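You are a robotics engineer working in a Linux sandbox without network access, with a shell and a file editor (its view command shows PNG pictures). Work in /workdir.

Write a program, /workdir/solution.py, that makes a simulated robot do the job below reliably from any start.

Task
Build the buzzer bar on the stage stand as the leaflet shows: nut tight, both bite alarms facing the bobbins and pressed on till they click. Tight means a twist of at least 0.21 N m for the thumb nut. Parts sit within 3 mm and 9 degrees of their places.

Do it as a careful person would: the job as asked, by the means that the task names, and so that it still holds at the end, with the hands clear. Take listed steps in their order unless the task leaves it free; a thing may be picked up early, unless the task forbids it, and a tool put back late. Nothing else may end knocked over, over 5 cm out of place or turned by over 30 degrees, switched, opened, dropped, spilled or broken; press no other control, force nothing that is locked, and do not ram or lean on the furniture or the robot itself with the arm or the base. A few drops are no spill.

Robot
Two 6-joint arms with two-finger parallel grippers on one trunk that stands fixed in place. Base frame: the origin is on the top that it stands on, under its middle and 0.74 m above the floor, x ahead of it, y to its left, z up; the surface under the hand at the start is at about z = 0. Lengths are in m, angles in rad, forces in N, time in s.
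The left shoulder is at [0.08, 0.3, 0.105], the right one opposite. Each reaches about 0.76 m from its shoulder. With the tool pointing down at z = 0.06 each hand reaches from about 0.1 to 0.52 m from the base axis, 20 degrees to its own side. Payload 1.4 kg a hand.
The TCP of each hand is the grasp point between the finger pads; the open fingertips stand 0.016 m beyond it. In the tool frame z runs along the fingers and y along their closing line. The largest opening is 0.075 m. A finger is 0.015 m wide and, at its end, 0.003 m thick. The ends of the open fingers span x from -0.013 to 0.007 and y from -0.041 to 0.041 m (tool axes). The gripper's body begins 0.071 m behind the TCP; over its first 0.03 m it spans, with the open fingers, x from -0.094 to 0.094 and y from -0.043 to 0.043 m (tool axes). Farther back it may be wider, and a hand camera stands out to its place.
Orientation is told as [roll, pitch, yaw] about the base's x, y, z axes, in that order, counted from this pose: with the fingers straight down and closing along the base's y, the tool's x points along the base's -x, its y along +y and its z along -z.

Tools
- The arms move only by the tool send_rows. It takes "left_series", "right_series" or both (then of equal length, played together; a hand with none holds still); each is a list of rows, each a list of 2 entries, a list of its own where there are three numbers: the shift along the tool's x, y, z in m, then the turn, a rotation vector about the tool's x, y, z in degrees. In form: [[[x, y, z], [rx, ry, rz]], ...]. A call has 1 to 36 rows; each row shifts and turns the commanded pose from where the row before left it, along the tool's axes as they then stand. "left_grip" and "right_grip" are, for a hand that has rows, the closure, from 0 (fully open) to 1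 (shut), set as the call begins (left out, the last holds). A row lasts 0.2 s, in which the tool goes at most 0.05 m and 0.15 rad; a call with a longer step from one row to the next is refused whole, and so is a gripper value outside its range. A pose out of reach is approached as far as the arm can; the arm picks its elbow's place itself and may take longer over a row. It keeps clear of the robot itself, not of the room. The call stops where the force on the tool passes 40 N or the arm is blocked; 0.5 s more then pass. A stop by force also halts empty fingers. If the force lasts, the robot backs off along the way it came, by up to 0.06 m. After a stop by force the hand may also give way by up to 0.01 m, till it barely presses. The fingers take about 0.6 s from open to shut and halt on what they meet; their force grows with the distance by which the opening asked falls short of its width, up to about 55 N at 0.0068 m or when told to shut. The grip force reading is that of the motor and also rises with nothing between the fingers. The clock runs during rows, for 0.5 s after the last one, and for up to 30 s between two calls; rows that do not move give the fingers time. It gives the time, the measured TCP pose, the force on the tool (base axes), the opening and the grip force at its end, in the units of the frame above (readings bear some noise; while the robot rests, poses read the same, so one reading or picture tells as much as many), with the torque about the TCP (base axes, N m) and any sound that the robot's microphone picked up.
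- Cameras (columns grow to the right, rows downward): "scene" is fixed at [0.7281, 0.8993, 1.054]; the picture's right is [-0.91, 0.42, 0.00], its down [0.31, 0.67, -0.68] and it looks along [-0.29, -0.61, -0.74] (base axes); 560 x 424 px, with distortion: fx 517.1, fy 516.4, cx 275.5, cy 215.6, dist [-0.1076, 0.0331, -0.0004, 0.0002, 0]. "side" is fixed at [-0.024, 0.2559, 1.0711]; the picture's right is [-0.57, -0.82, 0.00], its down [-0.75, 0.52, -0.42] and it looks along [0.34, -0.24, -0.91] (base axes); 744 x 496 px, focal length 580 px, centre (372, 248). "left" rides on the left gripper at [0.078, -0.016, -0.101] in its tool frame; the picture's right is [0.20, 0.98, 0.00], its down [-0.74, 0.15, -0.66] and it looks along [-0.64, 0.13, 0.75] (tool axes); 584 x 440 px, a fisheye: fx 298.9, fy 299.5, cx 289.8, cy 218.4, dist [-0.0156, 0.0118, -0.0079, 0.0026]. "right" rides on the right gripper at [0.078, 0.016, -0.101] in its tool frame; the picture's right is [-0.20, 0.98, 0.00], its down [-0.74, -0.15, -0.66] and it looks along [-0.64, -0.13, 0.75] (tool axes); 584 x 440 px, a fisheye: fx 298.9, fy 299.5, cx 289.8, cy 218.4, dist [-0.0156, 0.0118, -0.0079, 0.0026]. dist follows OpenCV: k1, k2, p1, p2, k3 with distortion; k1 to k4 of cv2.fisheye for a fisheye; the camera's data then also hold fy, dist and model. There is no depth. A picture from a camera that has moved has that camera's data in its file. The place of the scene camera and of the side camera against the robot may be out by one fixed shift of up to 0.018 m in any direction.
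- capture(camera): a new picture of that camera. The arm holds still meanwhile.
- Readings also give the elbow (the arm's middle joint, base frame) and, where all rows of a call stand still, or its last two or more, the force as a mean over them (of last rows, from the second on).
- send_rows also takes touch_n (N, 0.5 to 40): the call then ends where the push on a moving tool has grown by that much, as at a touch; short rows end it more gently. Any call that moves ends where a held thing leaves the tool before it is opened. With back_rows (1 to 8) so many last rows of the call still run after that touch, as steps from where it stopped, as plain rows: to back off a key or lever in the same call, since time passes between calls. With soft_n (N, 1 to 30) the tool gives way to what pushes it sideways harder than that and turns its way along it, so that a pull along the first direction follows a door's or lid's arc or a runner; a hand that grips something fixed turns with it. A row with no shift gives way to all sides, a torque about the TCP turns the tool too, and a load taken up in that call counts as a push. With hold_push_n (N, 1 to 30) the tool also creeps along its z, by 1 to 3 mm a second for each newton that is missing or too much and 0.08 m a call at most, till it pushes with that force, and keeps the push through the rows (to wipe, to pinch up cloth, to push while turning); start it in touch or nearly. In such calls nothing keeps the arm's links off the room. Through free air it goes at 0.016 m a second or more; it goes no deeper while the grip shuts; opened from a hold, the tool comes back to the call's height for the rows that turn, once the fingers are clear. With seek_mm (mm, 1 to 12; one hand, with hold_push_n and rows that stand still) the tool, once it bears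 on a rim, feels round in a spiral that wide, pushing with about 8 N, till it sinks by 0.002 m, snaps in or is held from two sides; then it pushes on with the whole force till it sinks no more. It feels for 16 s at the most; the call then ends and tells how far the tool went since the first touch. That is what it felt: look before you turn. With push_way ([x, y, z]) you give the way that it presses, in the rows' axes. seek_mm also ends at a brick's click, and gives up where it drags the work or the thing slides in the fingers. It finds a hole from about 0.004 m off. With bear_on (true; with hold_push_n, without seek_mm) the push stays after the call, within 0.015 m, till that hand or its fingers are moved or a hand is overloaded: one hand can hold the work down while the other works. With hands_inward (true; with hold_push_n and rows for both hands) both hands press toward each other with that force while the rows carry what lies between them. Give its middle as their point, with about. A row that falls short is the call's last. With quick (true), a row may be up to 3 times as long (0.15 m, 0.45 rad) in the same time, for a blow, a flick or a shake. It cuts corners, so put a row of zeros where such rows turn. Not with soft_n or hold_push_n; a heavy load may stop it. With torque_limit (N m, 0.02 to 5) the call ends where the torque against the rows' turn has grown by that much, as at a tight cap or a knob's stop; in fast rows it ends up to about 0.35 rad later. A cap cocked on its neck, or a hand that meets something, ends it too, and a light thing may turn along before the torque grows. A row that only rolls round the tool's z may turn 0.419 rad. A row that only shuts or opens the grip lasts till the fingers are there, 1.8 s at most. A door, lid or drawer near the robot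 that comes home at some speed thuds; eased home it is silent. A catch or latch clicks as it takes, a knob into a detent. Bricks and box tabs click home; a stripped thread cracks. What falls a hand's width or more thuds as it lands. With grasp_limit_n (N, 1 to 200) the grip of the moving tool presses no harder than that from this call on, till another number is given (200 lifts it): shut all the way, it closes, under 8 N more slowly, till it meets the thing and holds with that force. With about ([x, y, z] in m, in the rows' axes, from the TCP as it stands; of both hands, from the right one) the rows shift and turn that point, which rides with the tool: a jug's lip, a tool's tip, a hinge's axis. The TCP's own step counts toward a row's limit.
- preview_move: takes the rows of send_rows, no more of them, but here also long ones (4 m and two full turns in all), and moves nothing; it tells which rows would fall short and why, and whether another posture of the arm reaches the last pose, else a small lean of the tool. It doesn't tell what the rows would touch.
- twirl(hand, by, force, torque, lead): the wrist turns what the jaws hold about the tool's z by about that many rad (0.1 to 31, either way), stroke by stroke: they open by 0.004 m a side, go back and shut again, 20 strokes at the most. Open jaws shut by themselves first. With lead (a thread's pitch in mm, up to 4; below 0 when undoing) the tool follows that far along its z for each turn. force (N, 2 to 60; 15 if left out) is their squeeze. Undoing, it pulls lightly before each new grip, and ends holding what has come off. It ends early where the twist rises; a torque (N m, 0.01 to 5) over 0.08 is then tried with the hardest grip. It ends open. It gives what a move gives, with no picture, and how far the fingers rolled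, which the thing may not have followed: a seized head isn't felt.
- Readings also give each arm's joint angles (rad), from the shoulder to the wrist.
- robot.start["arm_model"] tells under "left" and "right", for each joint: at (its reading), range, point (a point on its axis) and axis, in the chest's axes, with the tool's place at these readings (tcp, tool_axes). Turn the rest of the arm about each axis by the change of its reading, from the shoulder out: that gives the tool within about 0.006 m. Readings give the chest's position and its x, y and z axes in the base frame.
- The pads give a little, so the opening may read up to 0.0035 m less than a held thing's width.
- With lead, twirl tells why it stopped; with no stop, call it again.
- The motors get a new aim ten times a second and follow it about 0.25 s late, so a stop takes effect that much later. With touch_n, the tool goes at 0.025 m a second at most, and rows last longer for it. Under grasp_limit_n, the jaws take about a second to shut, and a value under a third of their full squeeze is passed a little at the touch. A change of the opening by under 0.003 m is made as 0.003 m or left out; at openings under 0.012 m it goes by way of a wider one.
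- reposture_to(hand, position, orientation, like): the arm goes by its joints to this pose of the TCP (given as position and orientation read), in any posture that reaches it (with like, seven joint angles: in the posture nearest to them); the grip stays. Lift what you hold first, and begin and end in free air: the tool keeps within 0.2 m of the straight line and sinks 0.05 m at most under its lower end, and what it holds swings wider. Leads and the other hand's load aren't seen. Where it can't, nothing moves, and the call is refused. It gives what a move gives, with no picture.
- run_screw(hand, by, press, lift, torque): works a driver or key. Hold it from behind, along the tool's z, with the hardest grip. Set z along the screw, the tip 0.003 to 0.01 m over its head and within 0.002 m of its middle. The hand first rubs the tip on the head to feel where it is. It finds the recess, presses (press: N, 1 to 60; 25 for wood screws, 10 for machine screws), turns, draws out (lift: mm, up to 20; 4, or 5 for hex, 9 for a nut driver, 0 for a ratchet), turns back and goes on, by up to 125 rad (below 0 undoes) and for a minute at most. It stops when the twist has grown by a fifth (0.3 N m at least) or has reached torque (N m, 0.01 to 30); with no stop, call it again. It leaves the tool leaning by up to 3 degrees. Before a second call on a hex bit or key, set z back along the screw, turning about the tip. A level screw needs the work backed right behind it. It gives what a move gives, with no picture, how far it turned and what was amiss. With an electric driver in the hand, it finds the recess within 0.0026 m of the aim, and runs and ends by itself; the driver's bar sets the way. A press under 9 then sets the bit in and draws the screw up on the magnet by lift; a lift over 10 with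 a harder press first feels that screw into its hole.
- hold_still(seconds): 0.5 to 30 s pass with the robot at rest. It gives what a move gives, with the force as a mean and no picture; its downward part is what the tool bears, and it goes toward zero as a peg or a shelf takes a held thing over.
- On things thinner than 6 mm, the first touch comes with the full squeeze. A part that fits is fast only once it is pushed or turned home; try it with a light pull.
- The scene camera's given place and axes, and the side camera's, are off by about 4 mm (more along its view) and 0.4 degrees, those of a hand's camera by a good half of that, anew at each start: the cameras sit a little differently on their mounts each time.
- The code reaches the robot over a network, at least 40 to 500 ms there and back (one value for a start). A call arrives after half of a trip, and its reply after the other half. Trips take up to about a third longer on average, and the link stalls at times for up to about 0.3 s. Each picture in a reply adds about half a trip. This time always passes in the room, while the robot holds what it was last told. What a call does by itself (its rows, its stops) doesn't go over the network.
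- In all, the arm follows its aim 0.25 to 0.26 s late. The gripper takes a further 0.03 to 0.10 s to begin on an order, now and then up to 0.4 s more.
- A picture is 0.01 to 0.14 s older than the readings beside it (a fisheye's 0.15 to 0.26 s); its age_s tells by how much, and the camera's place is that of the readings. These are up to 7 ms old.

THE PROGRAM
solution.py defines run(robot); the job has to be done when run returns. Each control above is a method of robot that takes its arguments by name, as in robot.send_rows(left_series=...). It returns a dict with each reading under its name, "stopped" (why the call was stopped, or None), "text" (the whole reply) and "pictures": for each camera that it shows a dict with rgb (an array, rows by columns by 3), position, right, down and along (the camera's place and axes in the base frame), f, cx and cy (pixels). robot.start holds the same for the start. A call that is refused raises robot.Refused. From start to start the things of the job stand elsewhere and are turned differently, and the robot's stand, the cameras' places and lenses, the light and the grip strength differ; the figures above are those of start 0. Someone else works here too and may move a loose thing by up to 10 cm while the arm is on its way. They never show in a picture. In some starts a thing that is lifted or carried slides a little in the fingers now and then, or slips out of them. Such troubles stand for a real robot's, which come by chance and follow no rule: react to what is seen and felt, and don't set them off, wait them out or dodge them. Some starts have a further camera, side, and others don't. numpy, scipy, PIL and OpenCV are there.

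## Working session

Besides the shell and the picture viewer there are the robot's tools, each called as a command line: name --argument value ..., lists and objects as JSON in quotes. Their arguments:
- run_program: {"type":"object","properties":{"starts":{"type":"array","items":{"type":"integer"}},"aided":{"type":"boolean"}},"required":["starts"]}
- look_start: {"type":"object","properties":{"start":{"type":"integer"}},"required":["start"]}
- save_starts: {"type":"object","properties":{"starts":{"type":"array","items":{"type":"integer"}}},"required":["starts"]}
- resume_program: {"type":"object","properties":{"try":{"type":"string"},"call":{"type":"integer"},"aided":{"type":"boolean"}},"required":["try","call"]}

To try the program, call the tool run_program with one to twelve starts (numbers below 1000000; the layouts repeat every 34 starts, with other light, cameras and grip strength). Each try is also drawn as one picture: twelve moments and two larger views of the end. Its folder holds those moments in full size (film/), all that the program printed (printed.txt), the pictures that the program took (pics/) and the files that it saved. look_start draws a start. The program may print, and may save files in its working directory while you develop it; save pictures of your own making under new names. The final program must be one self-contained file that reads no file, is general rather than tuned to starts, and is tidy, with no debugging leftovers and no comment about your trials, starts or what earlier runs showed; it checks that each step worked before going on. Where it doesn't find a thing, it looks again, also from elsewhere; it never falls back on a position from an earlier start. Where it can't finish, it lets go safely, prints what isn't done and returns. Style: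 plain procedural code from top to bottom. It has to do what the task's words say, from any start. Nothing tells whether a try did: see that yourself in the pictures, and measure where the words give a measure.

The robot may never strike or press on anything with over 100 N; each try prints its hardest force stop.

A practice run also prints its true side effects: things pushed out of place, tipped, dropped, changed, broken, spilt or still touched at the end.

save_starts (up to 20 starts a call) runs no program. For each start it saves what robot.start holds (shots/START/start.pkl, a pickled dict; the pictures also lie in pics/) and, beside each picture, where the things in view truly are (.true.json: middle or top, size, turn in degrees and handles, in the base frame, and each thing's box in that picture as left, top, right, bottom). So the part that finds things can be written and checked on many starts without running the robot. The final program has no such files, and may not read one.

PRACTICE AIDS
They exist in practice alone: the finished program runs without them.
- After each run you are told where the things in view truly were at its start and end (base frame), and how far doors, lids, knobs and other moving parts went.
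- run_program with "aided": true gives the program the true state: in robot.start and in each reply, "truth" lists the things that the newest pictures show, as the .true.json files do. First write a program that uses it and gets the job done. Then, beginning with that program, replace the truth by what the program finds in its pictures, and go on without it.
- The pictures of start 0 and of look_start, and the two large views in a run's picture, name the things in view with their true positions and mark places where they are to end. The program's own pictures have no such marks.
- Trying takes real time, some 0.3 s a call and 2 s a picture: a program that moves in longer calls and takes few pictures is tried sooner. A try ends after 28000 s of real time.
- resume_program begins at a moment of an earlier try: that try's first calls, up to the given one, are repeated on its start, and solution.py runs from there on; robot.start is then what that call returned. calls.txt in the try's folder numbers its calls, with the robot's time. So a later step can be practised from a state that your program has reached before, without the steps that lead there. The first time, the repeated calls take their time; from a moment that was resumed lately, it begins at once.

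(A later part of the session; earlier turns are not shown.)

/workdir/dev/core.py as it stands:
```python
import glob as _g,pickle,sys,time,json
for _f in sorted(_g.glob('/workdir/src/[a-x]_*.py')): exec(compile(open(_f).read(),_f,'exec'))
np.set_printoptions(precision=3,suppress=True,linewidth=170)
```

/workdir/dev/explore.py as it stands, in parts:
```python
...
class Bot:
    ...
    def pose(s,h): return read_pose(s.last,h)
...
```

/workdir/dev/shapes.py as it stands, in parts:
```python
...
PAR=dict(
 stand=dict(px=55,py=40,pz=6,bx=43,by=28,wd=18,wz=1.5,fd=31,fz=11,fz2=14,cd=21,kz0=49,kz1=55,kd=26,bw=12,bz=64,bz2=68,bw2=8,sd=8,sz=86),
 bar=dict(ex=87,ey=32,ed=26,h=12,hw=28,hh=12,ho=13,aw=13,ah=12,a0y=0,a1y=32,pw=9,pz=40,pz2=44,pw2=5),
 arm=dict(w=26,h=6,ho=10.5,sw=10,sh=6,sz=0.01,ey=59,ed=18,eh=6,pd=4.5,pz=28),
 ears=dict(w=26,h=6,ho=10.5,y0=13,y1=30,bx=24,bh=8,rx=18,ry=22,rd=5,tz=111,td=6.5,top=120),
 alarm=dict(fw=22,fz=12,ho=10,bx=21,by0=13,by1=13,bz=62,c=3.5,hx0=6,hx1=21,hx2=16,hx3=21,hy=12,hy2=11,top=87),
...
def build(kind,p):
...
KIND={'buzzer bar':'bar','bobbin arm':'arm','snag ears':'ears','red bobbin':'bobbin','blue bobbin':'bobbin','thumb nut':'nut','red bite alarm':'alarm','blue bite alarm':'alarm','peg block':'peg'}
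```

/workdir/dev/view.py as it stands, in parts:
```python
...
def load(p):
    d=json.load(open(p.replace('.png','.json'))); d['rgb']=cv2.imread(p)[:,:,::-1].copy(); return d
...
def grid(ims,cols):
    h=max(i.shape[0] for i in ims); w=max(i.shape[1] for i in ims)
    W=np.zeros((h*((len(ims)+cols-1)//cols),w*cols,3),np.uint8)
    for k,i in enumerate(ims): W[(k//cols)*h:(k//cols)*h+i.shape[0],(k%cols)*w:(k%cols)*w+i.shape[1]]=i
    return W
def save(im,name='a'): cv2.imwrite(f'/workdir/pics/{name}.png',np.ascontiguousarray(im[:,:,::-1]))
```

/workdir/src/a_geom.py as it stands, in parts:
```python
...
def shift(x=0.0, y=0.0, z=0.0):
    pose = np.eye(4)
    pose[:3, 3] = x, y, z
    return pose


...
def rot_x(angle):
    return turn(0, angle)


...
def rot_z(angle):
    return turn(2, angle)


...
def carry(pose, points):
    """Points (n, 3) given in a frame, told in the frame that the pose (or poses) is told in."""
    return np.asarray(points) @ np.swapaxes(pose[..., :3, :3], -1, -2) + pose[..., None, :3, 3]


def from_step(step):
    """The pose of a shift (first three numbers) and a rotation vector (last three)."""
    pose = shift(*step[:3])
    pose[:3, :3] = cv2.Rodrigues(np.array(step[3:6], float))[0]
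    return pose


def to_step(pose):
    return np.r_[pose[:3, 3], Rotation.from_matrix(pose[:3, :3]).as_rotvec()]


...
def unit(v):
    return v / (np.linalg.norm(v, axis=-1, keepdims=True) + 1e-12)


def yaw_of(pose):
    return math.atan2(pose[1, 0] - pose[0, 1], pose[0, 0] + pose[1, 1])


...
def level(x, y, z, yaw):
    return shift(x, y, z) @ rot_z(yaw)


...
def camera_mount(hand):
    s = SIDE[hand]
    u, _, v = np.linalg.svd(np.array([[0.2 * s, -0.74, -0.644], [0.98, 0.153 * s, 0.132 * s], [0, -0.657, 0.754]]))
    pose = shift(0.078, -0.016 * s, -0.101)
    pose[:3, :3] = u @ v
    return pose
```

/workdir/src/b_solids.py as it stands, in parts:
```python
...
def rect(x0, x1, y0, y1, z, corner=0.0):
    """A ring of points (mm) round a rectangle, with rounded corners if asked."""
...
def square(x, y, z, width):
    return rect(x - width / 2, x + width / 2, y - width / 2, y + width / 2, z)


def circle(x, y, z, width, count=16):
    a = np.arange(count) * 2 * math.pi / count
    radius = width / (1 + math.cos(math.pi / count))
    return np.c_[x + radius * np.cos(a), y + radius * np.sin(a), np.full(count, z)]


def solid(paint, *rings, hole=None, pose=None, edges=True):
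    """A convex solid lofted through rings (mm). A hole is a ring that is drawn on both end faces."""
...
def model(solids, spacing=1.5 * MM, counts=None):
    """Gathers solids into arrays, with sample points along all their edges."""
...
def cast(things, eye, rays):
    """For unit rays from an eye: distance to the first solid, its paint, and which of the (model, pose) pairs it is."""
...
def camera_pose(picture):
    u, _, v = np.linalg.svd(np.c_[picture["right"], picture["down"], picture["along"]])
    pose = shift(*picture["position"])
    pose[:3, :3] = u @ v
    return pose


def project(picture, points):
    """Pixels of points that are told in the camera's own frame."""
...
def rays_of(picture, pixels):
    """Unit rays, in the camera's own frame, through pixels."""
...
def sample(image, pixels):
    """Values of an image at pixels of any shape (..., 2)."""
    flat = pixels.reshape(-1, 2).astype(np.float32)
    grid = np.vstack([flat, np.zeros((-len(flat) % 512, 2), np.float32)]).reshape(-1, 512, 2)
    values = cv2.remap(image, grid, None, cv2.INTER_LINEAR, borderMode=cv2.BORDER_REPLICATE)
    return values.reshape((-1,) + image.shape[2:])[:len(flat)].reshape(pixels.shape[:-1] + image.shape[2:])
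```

View /workdir/pics/a.png

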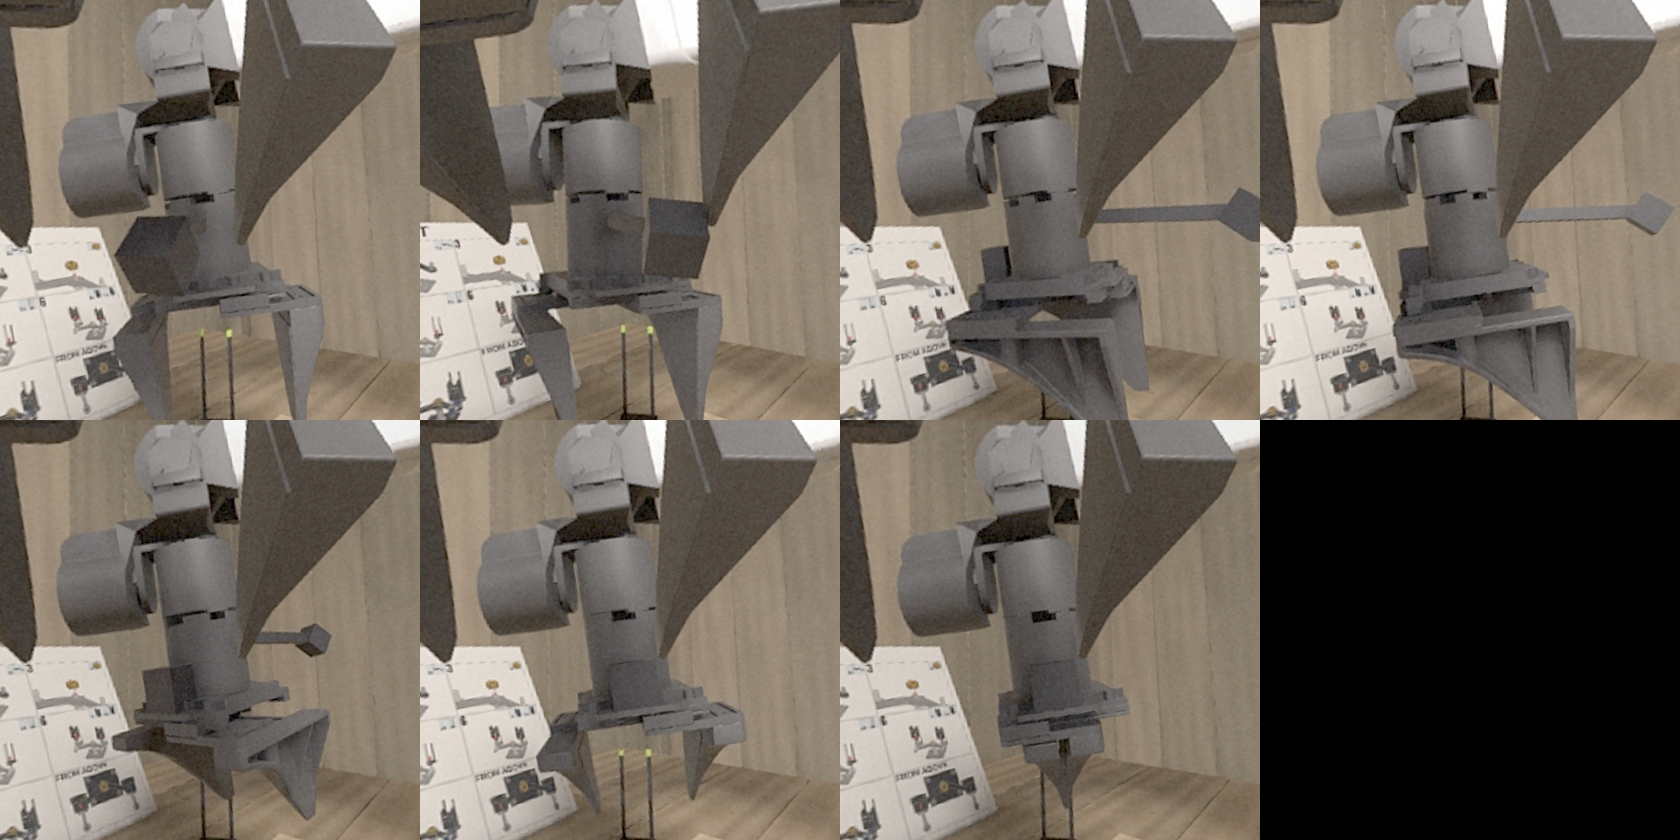

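```bash
cd /workdir; cat > dev/hand0.py <<'E'
from core import *
def finger_solids(side,opening):
    y=opening*500
    def ring(z,x0,x1,t0,t1): return np.array([(x1,side*y,z),(x1,side*(y+t1),z),(x0,side*(y+t0),z),(x0,side*y,z)])
    return [solid('hand',ring(16,-4,4,2.5,2.5),ring(-10,-22,7,4,9)),solid('hand',ring(-10,-22,7,4,9),ring(-35,-55,7,6,20)),solid('hand',ring(-35,-55,7,6,20),ring(-55,-100,7,8,25)),solid('hand',ring(-55,-100,7,20,25),ring(-68,-100,7,20,22))]
def hand_solids(h,opening):
    s=SIDE[h]
    C=camera_mount(h)
    return finger_solids(1,opening)+finger_solids(-1,opening)+[solid('hand',rect(-94,6,-43,43,-85),rect(-94,6,-43,43,-71)),solid('hand',circle(-44,0,-190,58),circle(-44,0,-85,58)),
       solid('hand',square(0,0,-28,26),square(0,0,-2,26),pose=C)]
def draw(im,p,C,shape,pose,scale=1,col=(0,255,0),warp=None,things=None,sil=False):
    X=carry(pose,shape['at']); eye=C[:3,3]; v=unit(X-eye)
    f1=((shape['first']@pose[:3,:3].T)*v).sum(1)<0; f2=((shape['second']@pose[:3,:3].T)*v).sum(1)<0
    ok=np.where((shape['kind']==1)|sil,f1!=f2,f1|f2)
    d=cast(things or [(shape,pose)],eye,v)[0]; ok&=d>np.linalg.norm(X-eye,axis=1)-0.002
    uv=warp(X[ok]) if warp else (project(p,carry(inv(C),X[ok]))+0.5)*scale-0.5
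    for u in uv: cv2.circle(im,(int(round(u[0])),int(round(u[1]))),0,col,-1)
E
python3 - <<'E'
import sys; sys.path.insert(0,'/workdir/dev')
from hand0 import *
import view
L=pickle.load(open('/workdir/runs/006_start18/log.pkl','rb'))
ims=[]
for i in (0,2):
    l=L[i];p=l['pic'];im=cv2.resize((255*(p['rgb']/255)**0.55).astype(np.uint8),None,fx=2,fy=2,interpolation=cv2.INTER_CUBIC)
    for x in range(0,584,20):
        for y in range(0,440,20): cv2.circle(im,(2*x,2*y),1,(255,0,0) if x%100 and y%100 else (0,0,255),-1)
    draw(im,p,camera_mount('left'),model(hand_solids('left',l['read']['left_grip_width'])[:-1],0.0007),np.eye(4),2)
    ims.append(im[280:,120:1000])
view.save(view.grid(ims,2))
E
```

```text
(no output)
```

View /workdir/pics/a.png

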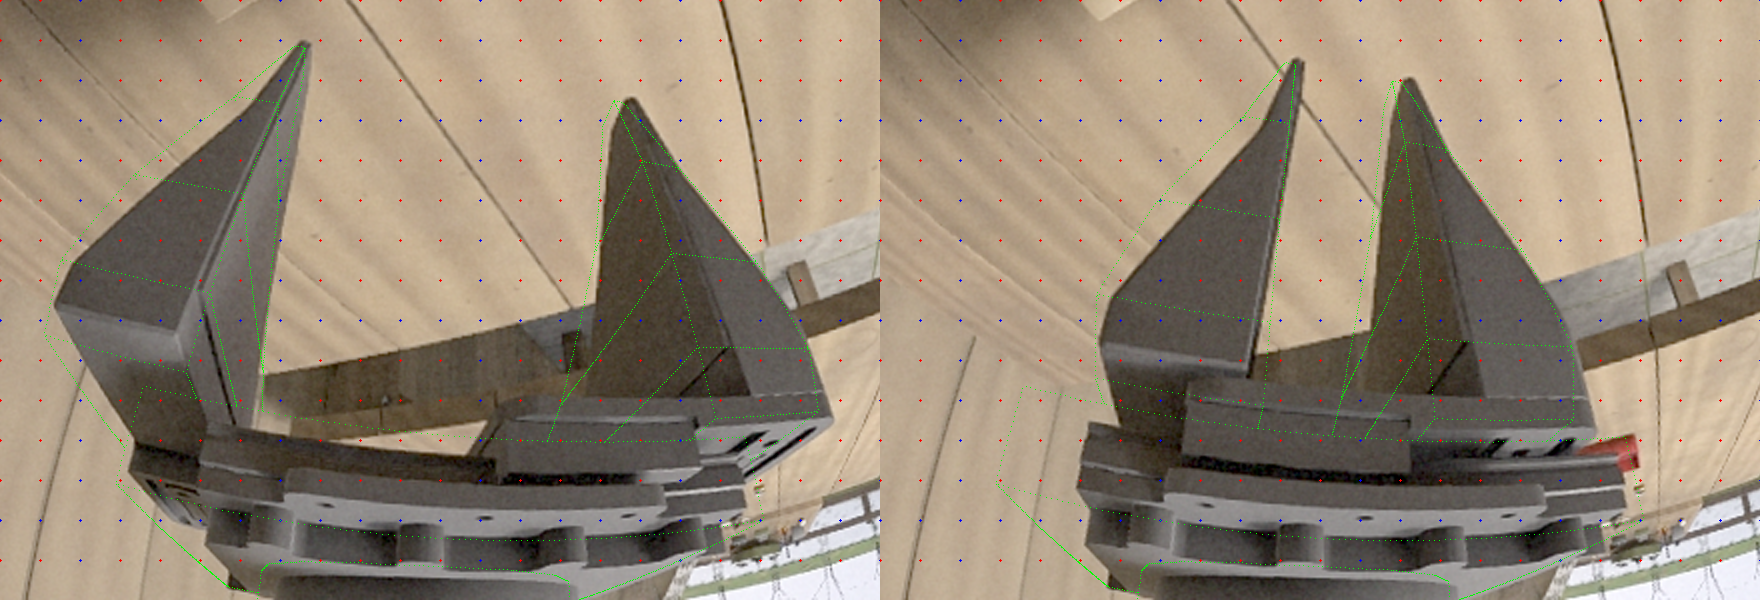

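```bash
cd /workdir; python3 - <<'E'
import sys; sys.path.insert(0,'/workdir/dev')
from hand0 import *
L=pickle.load(open('/workdir/runs/006_start18/log.pkl','rb'))
p=L[0]['pic'];C=camera_mount('left')
pts={'Ltip':(-1,(305,42),(418,60)),'Rtip':(1,(630,98),(530,78)),'Lout':(-1,(72,263),(232,298)),'Loutbase':(-1,(54,304),(219,343)),'Linbase':(-1,(177,333),(367,363)),'Lkink':(-1,(255,103),(388,125)),'Rinbase':(1,(750,397),(602,398)),'Routbase':(1,(830,415),(712,428)),'Rslit':(1,(727,349),(587,342))}
for k,(s,a,b) in pts.items():
    A=np.zeros((3,3));B=np.zeros(3)
    for (x,y),w in((a,0.075),(b,0.023)):
        r=C[:3,:3]@rays_of(p,np.array([(x+120.5)/2-0.5,(y+280.5)/2-0.5])); o=C[:3,3]-[0,s*w/2,0]
        M=np.eye(3)-np.outer(r,r);A+=M;B+=M@o
    print(k,np.linalg.solve(A,B)*1000)
# back edge of right finger inner face: intersect with plane y=+37.5+1.5
for x,y in[(614,120),(606,180),(600,250),(595,305),(587,370),(680,165),(700,260)]:
    r=C[:3,:3]@rays_of(p,np.array([(x+120.5)/2-0.5,(y+280.5)/2-0.5]));t=(0.039-C[1,3])/r[1];print((C[:3,3]+t*r)*1000)
E
```

```text
Ltip [ 6.637  0.413 13.804]
Rtip [ 5.356  4.158 16.381]
Lout [  7.532 -22.442 -55.569]
Loutbase [  6.791 -22.689 -62.689]
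Linbase [  7.689  -2.573 -62.723]
Lkink [  7.71   -3.997 -12.321]
Rinbase [  8.058   6.928 -65.113]
Routbase [  5.464  26.193 -68.667]
Rslit [  5.958   6.817 -54.582]
[-0.525 39.    14.111]
[-11.59  39.     4.01]
[-22.109  39.     -9.709]
[-29.878  39.    -20.577]
[-39.604  39.    -33.13 ]
[ 16.152  39.    -20.914]
[ 12.41   39.    -40.997]
```

```bash
cd /workdir
cat > src/d_edges.py <<'E'


# ---------------------------------------------------------------- fitting a model to a picture

# Each paint against the table's colour: lightness, blueness and greenness, and how much they vary.
PAINT_TONE = np.array([[1.0, 0.0, 0.0], [0.2, 0.1, 0.0], [0.5, 0.3, 0.0], [1.0, 0.35, 0.0], [0.55, -0.7, -0.4],
                       [0.9, 1.3, -0.1], [0.7, -0.7, 0.25], [1.1, -0.3, 0.6], [1.45, 0.05, 0.05], [1.9, 0.7, 0.0],
                       [0.45, 0.25, 0.0]])
PAINT_SPREAD = np.array([[0.2, 0.05, 0.03], [0.1, 0.1, 0.03], [0.2, 0.15, 0.03], [0.7, 0.25, 0.05], [0.3, 0.3, 0.15],
                         [0.5, 0.5, 0.15], [0.5, 0.3, 0.1], [0.5, 0.4, 0.2], [0.2, 0.1, 0.06], [0.7, 0.4, 0.1],
                         [0.25, 0.15, 0.03]])
CHANNEL_GAIN = np.array([1.0, 1.3, 2.0], np.float32)


def pixel_rays(picture, step):
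    rows, columns = picture["rgb"].shape[:2]
    grid = np.stack(np.meshgrid(np.arange(0, columns, step), np.arange(0, rows, step)), -1) + (step - 1) / 2
    return rays_of(picture, grid)


def make_view(picture, camera, blockers):
    """A picture's colours against the table's, and for each pixel how far the robot lets it see."""
    rows, columns = picture["rgb"].shape[:2]
    rays = pixel_rays(picture, 4)
    ways = rays.reshape(-1, 3) @ camera[:3, :3].T
    free = np.minimum(cast(blockers, camera[:3, 3], ways)[0], 9).reshape(rays.shape[:2]).astype(np.float32)
    if picture.get("model") == "fisheye":
        free[rays[..., 2] < math.cos(1.0)] = 0
    small = cv2.resize(picture["rgb"], free.shape[::-1], interpolation=cv2.INTER_AREA).reshape(-1, 3).astype(np.float32)
    ground = camera[:2, 3] + ways[:, :2] * (camera[2, 3] / np.maximum(-ways[:, 2], 1e-3))[:, None]
    red, green, blue = small.T
    woody = (free.ravel() > 8) & (red > 1.1 * green) & (green > 1.08 * blue) & (blue > 0.33 * red) & (red > 30)
    near = woody & (np.linalg.norm(ground - [0.33, 0.08], axis=1) < 0.45)
    chosen = small[near] if near.sum() > 300 else small[woody] if woody.sum() > 50 else np.array([[130.0, 95.0, 65.0]])
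    bright = chosen.sum(1)
    table = np.median(chosen / bright[:, None], axis=0) * np.median(bright)
    mix = np.array([[1, 1, 1], [-3, 0, 3], [-1.5, 3, -1.5]]) / 3 / table
    tone = cv2.transform(picture["rgb"].astype(np.float32), mix.astype(np.float32))
    free = cv2.resize(cv2.erode(free, np.ones((3, 3))), None, fx=4, fy=4, interpolation=cv2.INTER_NEAREST)
    free = np.ascontiguousarray(free[:rows, :columns])
    free[:3] = free[-3:] = free[:, :3] = free[:, -3:] = 0
    return dict(picture=picture, tone=tone, free=free, blurred={})


def blurred(view, scale):
    scale = 0.7 * 1.5 ** round(math.log(max(scale, 0.7) / 0.7, 1.5))
    if scale not in view["blurred"]:
        view["blurred"][scale] = cv2.GaussianBlur(view["tone"], (0, 0), scale)
    return view["blurred"][scale]


def outline(view, shape, pose, others, most):
    """The edge samples that a model at this pose (in the camera's frame) should show, and what they should look like."""
    picture, axes = view["picture"], pose[:3, :3]
    at = carry(pose, shape["at"])
    first, second = (((shape[key] @ axes.T) * at).sum(1) < 0 for key in ("first", "second"))
    keep = np.flatnonzero(np.where(shape["kind"] == 1, first != second, first | second))
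    pixel = project(picture, at[keep])
    along = (project(picture, at[keep] + 1e-4 * shape["way"][keep] @ axes.T) - pixel) / 1e-4
    length = np.linalg.norm(along, axis=1) * shape["length"][keep]
    stride = max(length.sum() / (2.5 * most), 2.0)
    some = np.flatnonzero(np.diff(np.floor(np.cumsum(length) / stride), prepend=0) > 0)
    keep, pixel, across = keep[some], pixel[some], unit(along[some])[:, ::-1] * [1, -1]
    span = np.maximum(length[some], stride)
    distance = np.linalg.norm(at[keep], axis=1)
    rays = rays_of(picture, np.vstack([pixel, pixel - 1.5 * across, pixel + 1.5 * across]))
    depth, paint, which = (a.reshape(3, -1) for a in cast([(shape, pose)] + others, np.zeros(3), rays))
    hidden = (depth[0] < distance - 2 * MM) | ((depth[1:] < distance - 6 * MM) & (which[1:] > 0)).any(0)
    same, own = paint[1] == paint[2], shape["paint"][shape["owner"][keep]]
    thin = (which[1:] != 0).all(0)
    step = np.abs(np.minimum(depth[1], 9) - np.minimum(depth[2], 9)) > 3 * MM
    weight = np.where(same, np.where(own == PAINT["steel"], np.where(step, 0.5, 0.35), 0.15), 1.0)
    weight[same & (own == PAINT["black"])] = 0
    dull = np.isin(paint[1:], [PAINT["black"], PAINT["grey"], PAINT["hand"]]).all(0)
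    weight[dull & ~same] = 0.3
    weight[shape["kind"][keep] == 2] = 0.4
    shown = ~hidden & ~thin & (weight > 0)
    contrast = PAINT_TONE[paint[2]] - PAINT_TONE[paint[1]]
    sure = np.abs(contrast) > np.hypot(PAINT_SPREAD[paint[1]], PAINT_SPREAD[paint[2]])
    sign = np.where(sure, np.sign(contrast), 0)
    loose = np.where(sure, 0, np.where(sure[:, 1:].any(1, keepdims=True), [0.45, 0.3, 0.3], [0.8, 0.6, 0.3]))
    fields = dict(index=keep, at=shape["at"][keep], across=across, weight=weight, span=span,
                  sign=(sign * CHANNEL_GAIN).astype(np.float32), loose=(loose * CHANNEL_GAIN).astype(np.float32))
    return {key: value[shown] for key, value in fields.items()}


def edge_strength(before, after, sign, loose):
    change = after - before
    wanted = np.maximum(change * sign, 0) + np.abs(change) * loose
    return np.sqrt((wanted * wanted).sum(-1)) / (0.35 + 0.5 * np.abs(before[..., 0] + after[..., 0]))


def moved(pose, steps):
    """Poses after small steps (n, 6): a shift, and a turn about the pose's origin, both in the outer frame's axes."""
    poses = np.tile(pose, (len(steps), 1, 1))
    poses[:, :3, :3] = Rotation.from_rotvec(steps[:, 3:]).as_matrix() @ pose[:3, :3]
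    poses[:, :3, 3] += steps[:, :3]
    return poses


def pixel_slopes(picture, pose, points):
    """Pixels of a model's points and their derivatives (n, 2, 6) by a small step of the pose."""
    at = carry(pose, points)
    pixel = project(picture, at)
    by_shift = np.stack([(project(picture, at + 1e-5 * e) - pixel) / 1e-5 for e in np.eye(3)], -1)
    return pixel, np.concatenate([by_shift, np.cross((at - pose[:3, 3])[:, None], by_shift)], -1)


def root_of(cov):
    values, vectors = np.linalg.eigh(cov)
    return vectors * np.sqrt(np.maximum(values, 1e-14))


def rate_poses(view, marks, poses, scale):
    """How well the picture's edges agree with the marks at each pose, from 0 to 1."""
    at = carry(poses, marks["at"]).astype(np.float32)
    pixel = project(view["picture"], at)
    image, reach = blurred(view, 0.6 * scale), marks["across"] * max(scale, 1.3)
    strength = edge_strength(sample(image, pixel - reach), sample(image, pixel + reach), marks["sign"], marks["loose"])
    seen = sample(view["free"], pixel) > np.linalg.norm(at, axis=-1)
    return np.where(seen, strength ** 2 / (strength ** 2 + 0.22 ** 2), 0.35) @ marks["weight"] / marks["weight"].sum()


def search_steps(view, marks, pose, root, rng):
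    """The few best steps, in units of the prior's root, found from coarse to fine."""
    slopes = pixel_slopes(view["picture"], pose, marks["at"])[1] @ root
    values, vectors = np.linalg.eigh(np.einsum("nij,nik->jk", slopes, slopes) / len(slopes))
    spread = np.sqrt(np.maximum(values, 1e-9))
    if spread.max() < 1.5:
        return [np.zeros(6)]
    size = np.ptp(project(view["picture"], carry(pose, marks["at"])), axis=0).max()
    scale = float(np.clip(spread.max() / 2.5, 1.5, np.clip(size / 14, 2, 7)))
    count = int(np.clip(8 * np.prod(np.maximum(1, 2 * spread / scale)), 150, 3000))
    tries = np.vstack([np.zeros(6), rng.normal(size=(count, 6)) * 1.3]) * np.where(spread > 0.4 * scale, 1, 0.2)
    while True:
        marks_won = rate_poses(view, marks, moved(pose, tries @ (root @ vectors).T), scale) - 0.004 * (tries ** 2).sum(1)
        best = []
        for k in np.argsort(-marks_won)[:200]:
            if len(best) < (6 if scale > 3 else 3) and all(np.linalg.norm((tries[k] - b) * spread) > 1.7 * scale for b in best):
                best.append(tries[k])
        if scale < 1.6:
            return [vectors @ b for b in best]
        reach = 1 / np.sqrt(1 + (spread / (0.7 * scale)) ** 2)
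        tries = np.vstack([best] + [b + rng.normal(size=(70, 6)) * reach for b in best])
        scale = max(1.5, scale / 1.5)


def find_edges(view, marks, pose, reach):
    """For each mark: the places (pixels along its normal) and strengths of the edges near it, and its slopes."""
    pixel, slopes = pixel_slopes(view["picture"], pose, marks["at"])
    across = marks["across"]
    places = np.arange(-reach - 1, reach + 1.25, 0.5)
    line = pixel[:, None] + places[:, None] * across[:, None]
    sideways = across[:, None, ::-1] * [1.3, -1.3]
    profile = sum(sample(blurred(view, 0.7), line + k * sideways) for k in (-1, 0, 1)) / 3
    before, after, sign, loose = profile[:, :-4], profile[:, 4:], marks["sign"][:, None], marks["loose"][:, None]
    strength = edge_strength(before, after, sign, loose)
    steep = strength * (0.35 + 0.5 * np.abs(before[..., 0] + after[..., 0]))
    a, b, c = steep[:, :-2], steep[:, 1:-1], steep[:, 2:]
    peak = (b > a) & (b >= c)
    places = places[3:-3] + np.where(peak, 0.25 * (a - c) / np.minimum(a - 2 * b + c, -1e-9), 0)
    distance = np.linalg.norm(carry(pose, marks["at"]), axis=1)
    seen = sample(view["free"], pixel) > distance
    return places, np.where(peak, strength[:, 1:-1], 0), np.einsum("ni,nij->nj", across, slopes), seen


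def match_edges(places, strengths, expected, width):
    """Where each mark's edge most likely lies, and how surely."""
    power = strengths ** 2 / (strengths ** 2 + 0.25 ** 2) * np.maximum(strengths - 0.04, 0)
    odds = power * np.exp(-0.5 * ((places - expected[:, None]) / width) ** 2)
    total = odds.sum(1) + 1e-12
    return (odds * places).sum(1) / total, total / (total + 0.012)


def polish(view, shape, pose, others, root, step):
    """Refines a step on the edges; tells the share of the edges found and what they say about the step."""
    for reach, widths in ((6, (2.5, 1.8, 1.3, 1.0)), (4, (1.2, 0.9, 0.8, 0.8))):
        now = moved(pose, (root @ step)[None])[0]
        marks = outline(view, shape, now, others, 350)
        if len(marks["at"]) < 8:
            return None
        places, strengths, slopes, seen = find_edges(view, marks, now, reach)
        slopes, start = slopes @ root, step
        worth = marks["weight"] * seen * np.minimum(marks["span"], 10)
        for width in widths:
            found, sure = match_edges(places, strengths, slopes @ (step - start), width)
            weights = worth * sure / 10 / 0.6 ** 2
            facts = slopes.T @ (slopes * weights[:, None])
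            pull = slopes.T @ (weights * (found + slopes @ start))
            step = np.linalg.solve(facts + np.eye(6), pull)
    if worth.sum() < 12:
        return None
    share = worth @ sure / worth.sum()
    whole = marks["weight"] @ np.minimum(marks["span"], 10)
    return dict(step=step, facts=facts, pull=pull, share=share, length=worth.sum(), seen=worth.sum() / whole,
                merit=(share - 0.5) * math.sqrt(worth.sum() / whole) - 0.004 * step @ step,
                pose=moved(pose, (root @ step)[None])[0])


def fit_model(view, shape, pose, others, root, rng):
    """The best fit of a model near a pose in the camera's frame; the root tells how far it may be off."""
    marks = outline(view, shape, pose, others, 90)
    if len(marks["at"]) < 8:
        return None
    fits = [polish(view, shape, pose, others, root, step) for step in search_steps(view, marks, pose, root, rng)]
    return max((fit for fit in fits if fit), key=lambda fit: fit["merit"], default=None)
E
cat > dev/hand0.py <<'E'
from core import *
def finger_solids(side,opening):
    y=opening*500
    rings=[np.array([(x1,side*y,z),(x1,side*(y+t),z),(x0,side*(y+t),z),(x0,side*y,z)]) for z,x0,x1,t in((16,-1,6,2.5),(-12,-24,7,6),(-35,-42,7,15),(-48,-65,7,20),(-56,-100,7,24),(-69,-100,7,24))]
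    return [solid('hand',a,b) for a,b in zip(rings,rings[1:])]
def hand_model(opening):
    return model(finger_solids(1,opening)+finger_solids(-1,opening)+[solid('hand',rect(-94,7,-45,45,-90),rect(-94,7,-45,45,-62))])
def draw(im,p,shape,pose,things,warp,col=(0,255,0),sil=False):
    X=carry(pose,shape['at']); v=unit(X)
    f1=((shape['first']@pose[:3,:3].T)*v).sum(1)<0; f2=((shape['second']@pose[:3,:3].T)*v).sum(1)<0
    ok=np.where((shape['kind']==1)|sil,f1!=f2,f1|f2)
    d=cast([(shape,pose)]+things,np.zeros(3),v)[0]; ok&=d>np.linalg.norm(X,axis=1)-0.0015
    for u in warp(X[ok]): 
        if abs(u).max()<1e4: cv2.circle(im,(int(round(u[0])),int(round(u[1]))),0,col,-1)
def closeup(p,at,half,n=400,up=None,gamma=0.6):
    "virtual pinhole view of camera-frame point; returns image and warp"
    up=np.array([0,1.,0]) if up is None else up
    a=unit(at); r=unit(np.cross(a,up)); d=np.cross(a,r); D=np.linalg.norm(at)
    g=np.linspace(-half,half,n); uv=project(p,at+g[None,:,None]*r+g[:,None,None]*d).astype(np.float32)
    im=(255*(cv2.remap(p['rgb'],uv[...,0],uv[...,1],cv2.INTER_CUBIC)/255.)**gamma).astype(np.uint8)
    return im,lambda X:(np.c_[X@r,X@d]/(X@a)[:,None]*D/half+1)*(n-1)/2
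E
cat > dev/fit1.py <<'E'
from hand0 import *
from shapes import *
import view as V
def truth_things(truth,par):
    out=[]
    for t in truth:
        if t['name'] not in KIND: continue
        k=KIND[t['name']]; S=build(k,par[k])
        if 'blue' in t['name']:
            for s in S:
                if s['paint']==PAINT['red']: s['paint']=PAINT['blue']
        m=model(S); mid=(m['points'].min(0)+m['points'].max(0))/2
        P=shift(*t['centre'])@rot_z(t['yaw']*DEG)@rot_x(t['tilt']*DEG)@shift(*-mid)
        if k!='alarm': P[2,3]=0
        out.append(dict(name=t['name'],kind=k,shape=m,pose=P))
    return out
if __name__=='__main__':
    L=pickle.load(open('/workdir/runs/005_start18/log.pkl','rb'))
    th=truth_things(L[0]['truth'],PAR)+[dict(name='stand',kind='stand',shape=model(build('stand',PAR['stand'])),pose=level(0.362,0,0,-90*DEG))]
    hm=hand_model(0.075); rng=np.random.default_rng(0); ims=[]
    for i in map(int,sys.argv[1:]):
        l=L[i];p=l['pic'];C=camera_pose(p);t0=time.time()
        v=make_view(p,C,[(hm,C@inv(camera_mount(l['h'])))])
        t=min((t for t in th if t['name']==l['tag']),key=lambda t:np.linalg.norm(t['pose'][:2,3]-l['P'][:2]))
        X=inv(C)@t['pose']; others=[]
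        f=fit_model(v,t['shape'],X,others,np.diag([0.01]*3+[0.05]*3),rng)
        print(i,l['tag'],f and (round(f['share'],2),round(f['length']),f['step']*np.array([10]*3+[2.9]*3)),round(time.time()-t0,2))
        m=t['shape'];mid=(m['points'].min(0)+m['points'].max(0))/2
        im,w=closeup(p,carry(f['pose'],[mid])[0],np.ptp(m['points'],axis=0).max()*0.62,380,C[2,:3]); 
        draw(im,p,model(m['solids'],0.0007),f['pose'],[],w); cv2.putText(im,str(i),(5,20),0,0.7,(255,255,0),2); ims.append(im)
    V.save(V.grid(ims,4))
E
cd dev; python3 fit1.py 1 3 8 34 10 38 14 16 23 26 28 44
```

```text
1 buzzer bar (np.float64(0.53), 1067, array([ 6.091, -7.05 , -4.463,  1.29 ,  0.693, -1.541])) 0.11
3 buzzer bar (np.float64(0.62), 1110, array([  4.587, -10.552,  -2.084,  -1.074,  -0.065,  -1.114])) 0.08
8 bobbin arm (np.float64(0.8), 486, array([10.146, -5.444, -1.679,  2.47 , -1.832, -4.018])) 0.08
34 bobbin arm (np.float64(0.36), 569, array([11.8  ,  7.641, 19.328,  1.701,  5.036,  4.393])) 0.08
10 snag ears (np.float64(0.8), 1231, array([ 3.043, -3.221, -4.801,  2.599, -1.867, -1.634])) 0.18
38 snag ears (np.float64(0.8), 953, array([ 7.955, 17.873,  0.688, -3.51 ,  0.793,  2.668])) 0.07
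14 red bite alarm (np.float64(0.72), 656, array([ 10.392,  -6.902, -16.692,   5.097,   2.822,  -0.178])) 0.07
16 red bite alarm (np.float64(0.71), 649, array([  9.158,  -5.131, -15.683,   3.927,   3.131,  -0.322])) 0.07
23 stand (np.float64(0.57), 1728, array([ 4.917, 10.336,  2.96 ,  6.637,  2.143,  0.089])) 0.11
26 stand (np.float64(0.52), 1252, array([15.377, -7.082,  5.943, -0.149, -0.592,  0.654])) 0.08
28 red bobbin (np.float64(0.75), 379, array([21.863,  6.715,  8.532, -4.081,  0.801,  2.847])) 0.06
44 thumb nut (np.float64(0.91), 156, array([23.163,  6.041,  6.293, -3.216,  1.341,  0.382])) 0.04
```

View /workdir/pics/a.png

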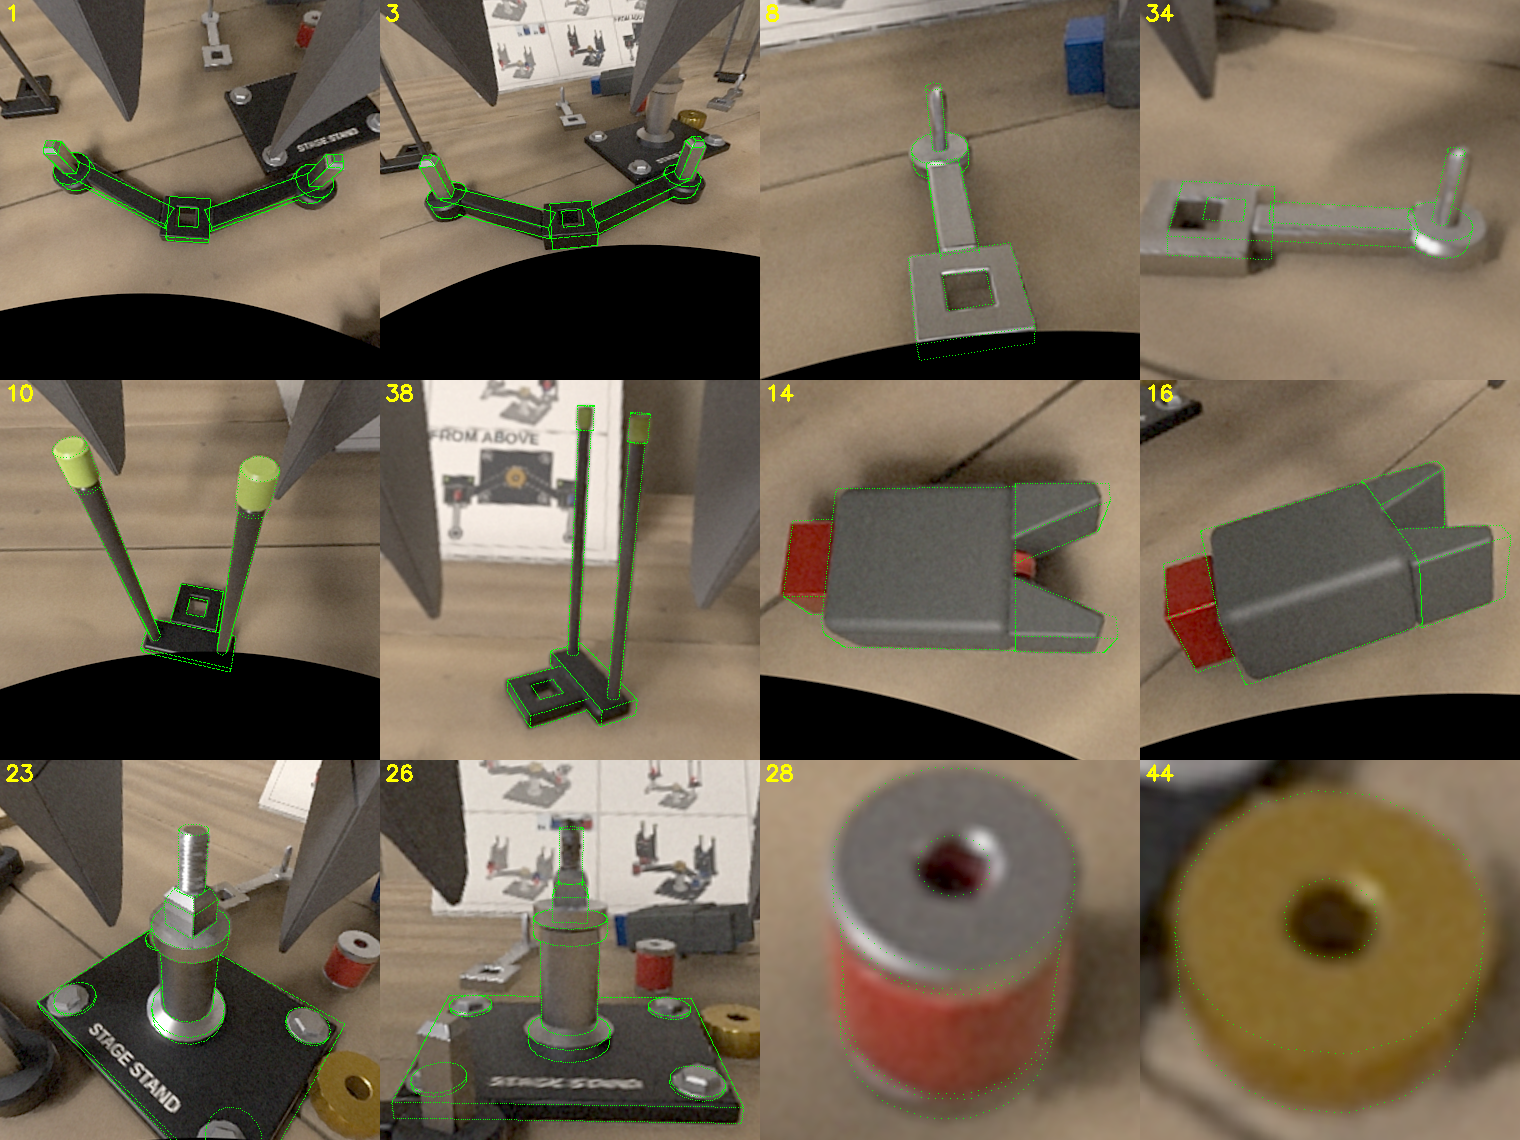

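```bash
cd /workdir/dev; cat > ba.py <<'E'
from fit1 import *
import copy
def skew(v): return np.array([[0,-v[2],v[1]],[v[2],0,-v[0]],[-v[1],v[0],0]])
def cam_H(X):  # camera local step -> step of object pose X in camera frame
    H=np.zeros((6,6)); H[:3,:3]=-np.eye(3); H[:3,3:]=skew(X[:3,3]); H[3:,3:]=-np.eye(3); return H
def obj_H(X):
    H=np.zeros((6,6)); H[:3,:3]=H[3:,3:]=X[:3,:3]; return H
def others_of(th,t,C): return [(o['shape'],inv(C)@o['pose']) for o in th if o is not t]
def locate(v,C,th,rng,P=None):
    P=np.diag([0.012]*3+[0.06]*3)**2 if P is None else P
    def size(t):
        X=carry(inv(C)@t['pose'],t['shape']['at'][::20]); uv=project(v['picture'],X)
        ok=sample(v['free'],uv)>np.linalg.norm(X,axis=1)
        return 0 if ok.mean()<0.3 else ok.mean()*np.ptp(uv,axis=0).max()*{'bar':1,'stand':1.5,'ears':1,'alarm':1,'arm':0.4,'peg':0.3}.get(t['kind'],0.8)
    used=[]
    for t in sorted(th,key=size,reverse=True):
        if size(t)==0: continue
        X=inv(C)@t['pose'];H=cam_H(X);S=H@P@H.T+np.diag(([0.0015]*3+[0.03]*3) if t['kind']=='alarm' else ([0.0007]*3+[0.01]*3))**2
        root=root_of(S); f=fit_model(v,t['shape'],X,others_of(th,t,C),root,rng)
        if not f or f['share']<0.5: continue
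        G=P@H.T@np.linalg.inv(root).T
        C=C@from_step(G@f['step']); P=P-G@(np.eye(6)-np.linalg.inv(np.eye(6)+f['facts']/4))@G.T; used.append((t['kind'],round(float(f['share']),2)))
    return C,P,used
if __name__=='__main__':
    L=pickle.load(open('/workdir/runs/005_start18/log.pkl','rb'))
    par=copy.deepcopy(PAR)
    th=truth_things(L[0]['truth'],par)+[dict(name='stand',kind='stand',shape=model(build('stand',par['stand'])),pose=level(0.36,0,0,-90*DEG))]
    hm=hand_model(0.075); rng=np.random.default_rng(0)
    views=[];Cs=[]
    for i,l in enumerate(L):
        p=l['pic'];C=camera_pose(p); v=make_view(p,C,[(hm,C@inv(camera_mount(l['h'])))])
        C2,P,used=locate(v,C,th,rng); v['blurred']={k:b for k,b in v['blurred'].items() if k<0.8}
        views.append(v);Cs.append(C2)
    names=[(k,n) for k in par for n in par[k]]; nP=len(names); nC=6*len(L); nO=6*len(th); N=nC+nO+nP
    P0=[t['pose'].copy() for t in th]
    for it in range(9):
        A=np.zeros((N,N));B=np.zeros(N); sh=[]
        D={}
        for k in par:
            m=model(build(k,par[k])); D[k]=np.stack([(model(build(k,{**par[k],n:par[k][n]+0.01}),counts=m['counts'])['at']-m['at'])/0.01 for n in par[k]],-1)
        for t in th:
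            S=build(t['kind'],par[t['kind']])
            for s in S:
                if 'blue' in t['name'] and s['paint']==PAINT['red']: s['paint']=PAINT['blue']
            t['shape']=model(S)
        width=[2.5,2,2,1.6,1.3,1.1,1,1,1][it]
        for i,(v,C) in enumerate(zip(views,Cs)):
            tot=np.zeros(2)
            for j,t in enumerate(th):
                X=inv(C)@t['pose']
                if X[2,3]<0.03 or np.linalg.norm(X[:3,3])>0.42: continue
                mk=outline(v,t['shape'],X,others_of(th,t,C),400)
                if len(mk['at'])<8: continue
                pl,st,sl,seen=find_edges(v,mk,X,6); r,sure=match_edges(pl,st,np.zeros(len(pl)),width)
                w=mk['weight']*seen*np.minimum(mk['span'],10); tot+=[w@sure,w.sum()]; w=w*sure/10/0.6**2
                J=np.c_[sl@cam_H(X),sl@obj_H(X),np.einsum('ni,nik->nk',sl[:,:3]@X[:3,:3],D[t['kind']][mk['index']])]
                ix=np.r_[6*i:6*i+6,nC+6*j:nC+6*j+6,[nC+nO+names.index((t['kind'],n)) for n in par[t['kind']]]]
                A[np.ix_(ix,ix)]+=J.T@(J*w[:,None]);B[ix]+=J.T@(w*r)
            sh.append(tot[0]/max(tot[1],1))
            A[6*i:6*i+6,6*i:6*i+6]+=np.diag(1/np.array([0.01]*3+[0.05]*3)**2)
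        for j,t in enumerate(th):
            sd=np.array({'alarm':[1,1,1,30,30,30],'stand':[5,5,.05,.5,.5,30],'bar':[.5,.5,.05,.5,.5,5]}.get(t['kind'],[.35,.35,.05,.5,.5,5]))*1e-3
            ix=np.arange(nC+6*j,nC+6*j+6);A[ix,ix]+=1/sd**2;B[ix]-=to_step(inv(P0[j])@t['pose'])/sd**2
        for n,(k,nm) in enumerate(names): A[nC+nO+n,nC+nO+n]+=1/1.5**2;B[nC+nO+n]-=(par[k][nm]-PAR[k][nm])/1.5**2
        d=np.linalg.solve(A,B)*(1.3 if 0<it<7 else 1)
        Cs=[C@from_step(d[6*i:6*i+6]) for i,C in enumerate(Cs)]
        for j,t in enumerate(th): t['pose']=t['pose']@from_step(d[nC+6*j:nC+6*j+6])
        for n,(k,nm) in enumerate(names): par[k][nm]+=d[nC+nO+n]
        print(it,np.mean(sh).round(3),[i for i,s in enumerate(sh) if s<0.6])
    for k in par: print(k,' '.join(f'{n}={x:.1f}' for n,x in par[k].items()))
    print(th[-1]['pose'][:3,3],yaw_of(th[-1]['pose'])/DEG)
    pickle.dump((par,[(t['name'],t['kind'],t['pose']) for t in th],Cs,sh),open('/workdir/dev/ba.pkl','wb'))
E
time python3 ba.py
```

```text
0 0.662 [7, 19, 21, 22, 23, 24, 27, 28, 29, 30, 33, 40, 42, 45, 46, 47, 48, 53, 54, 56, 57, 58]
1 0.682 [19, 21, 22, 23, 24, 27, 28, 29, 30, 33, 40, 42, 45, 46, 53, 54, 56, 57, 58]
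2 0.706 [22, 23, 24, 27, 28, 30, 33, 40, 42, 45, 46, 53, 56, 57, 58]
3 0.696 [22, 23, 24, 27, 28, 30, 33, 40, 42, 45, 46, 53, 56, 57, 58]
4 0.68 [22, 23, 24, 27, 28, 30, 33, 40, 42, 45, 46, 53, 54, 55, 56, 57, 58]
5 0.663 [21, 22, 23, 24, 27, 28, 30, 33, 40, 42, 45, 46, 53, 54, 55, 56, 57, 58]
6 0.654 [21, 22, 23, 24, 25, 27, 28, 30, 33, 40, 42, 45, 46, 53, 54, 55, 56, 57, 58]
7 0.658 [21, 22, 23, 24, 27, 28, 30, 33, 40, 42, 45, 46, 53, 54, 55, 56, 57, 58]
8 0.662 [21, 22, 23, 24, 27, 28, 30, 33, 40, 42, 45, 46, 53, 54, 55, 56, 57, 58]
stand px=54.4 py=38.9 pz=6.7 bx=43.1 by=29.1 wd=16.5 wz=1.2 fd=32.0 fz=12.3 fz2=16.4 cd=21.1 kz0=50.8 kz1=55.8 kd=27.0 bw=13.1 bz=63.0 bz2=68.0 bw2=9.4 sd=7.4 sz=85.0
bar ex=84.8 ey=30.1 ed=29.7 h=11.8 hw=28.9 hh=12.0 ho=12.2 aw=13.3 ah=11.7 a0y=-1.8 a1y=36.0 pw=9.6 pz=39.6 pz2=42.6 pw2=6.3
arm w=24.9 h=4.2 ho=10.9 sw=9.5 sh=3.7 sz=3.6 ey=57.5 ed=17.7 eh=3.1 pd=2.8 pz=23.8
ears w=26.1 h=5.1 ho=10.9 y0=13.3 y1=29.7 bx=23.6 bh=5.0 rx=18.0 ry=23.7 rd=5.2 tz=110.8 td=6.7 top=117.9
alarm fw=21.3 fz=14.1 ho=11.0 bx=20.1 by0=12.6 by1=12.3 bz=63.3 c=-0.5 hx0=4.5 hx1=21.0 hx2=15.0 hx3=20.0 hy=11.5 hy2=11.6 top=85.6
bobbin d=19.0 z0=2.3 z1=20.7 top=24.3 bd=19.2 ho=5.6
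nut d=29.7 h=10.0 ho=8.4
peg w=69.1 h=9.8 d=7.1 top=21.6
[ 0.366  0.001 -0.   ] -90.23343396620066
real	0m35.423s
user	0m41.961s
sys	0m0.684s
```

```bash
cd /workdir/dev; cat > ov.py <<'E'
from ba import *
par,T,Cs,sh=pickle.load(open('/workdir/dev/ba.pkl','rb'))
L=pickle.load(open('/workdir/runs/005_start18/log.pkl','rb'))
M={k:model(build(k,par[k]),0.001) for k in par}
ims=[]
for i in map(int,sys.argv[1:]):
    p=L[i]['pic'];s=1.45
    im=cv2.resize((255*(p['rgb']/255)**0.6).astype(np.uint8),None,fx=s,fy=s,interpolation=cv2.INTER_CUBIC)
    for n,k,P in T: draw(im,p,M[k],inv(Cs[i])@P,[],lambda X:(project(p,X)+0.5)*s-0.5)
    cv2.putText(im,str(i),(5,20),0,0.7,(255,255,0),2); ims.append(im[:480])
V.save(V.grid(ims,2))
E
python3 ov.py 23 56 45 4
```

```text
(no output)
```

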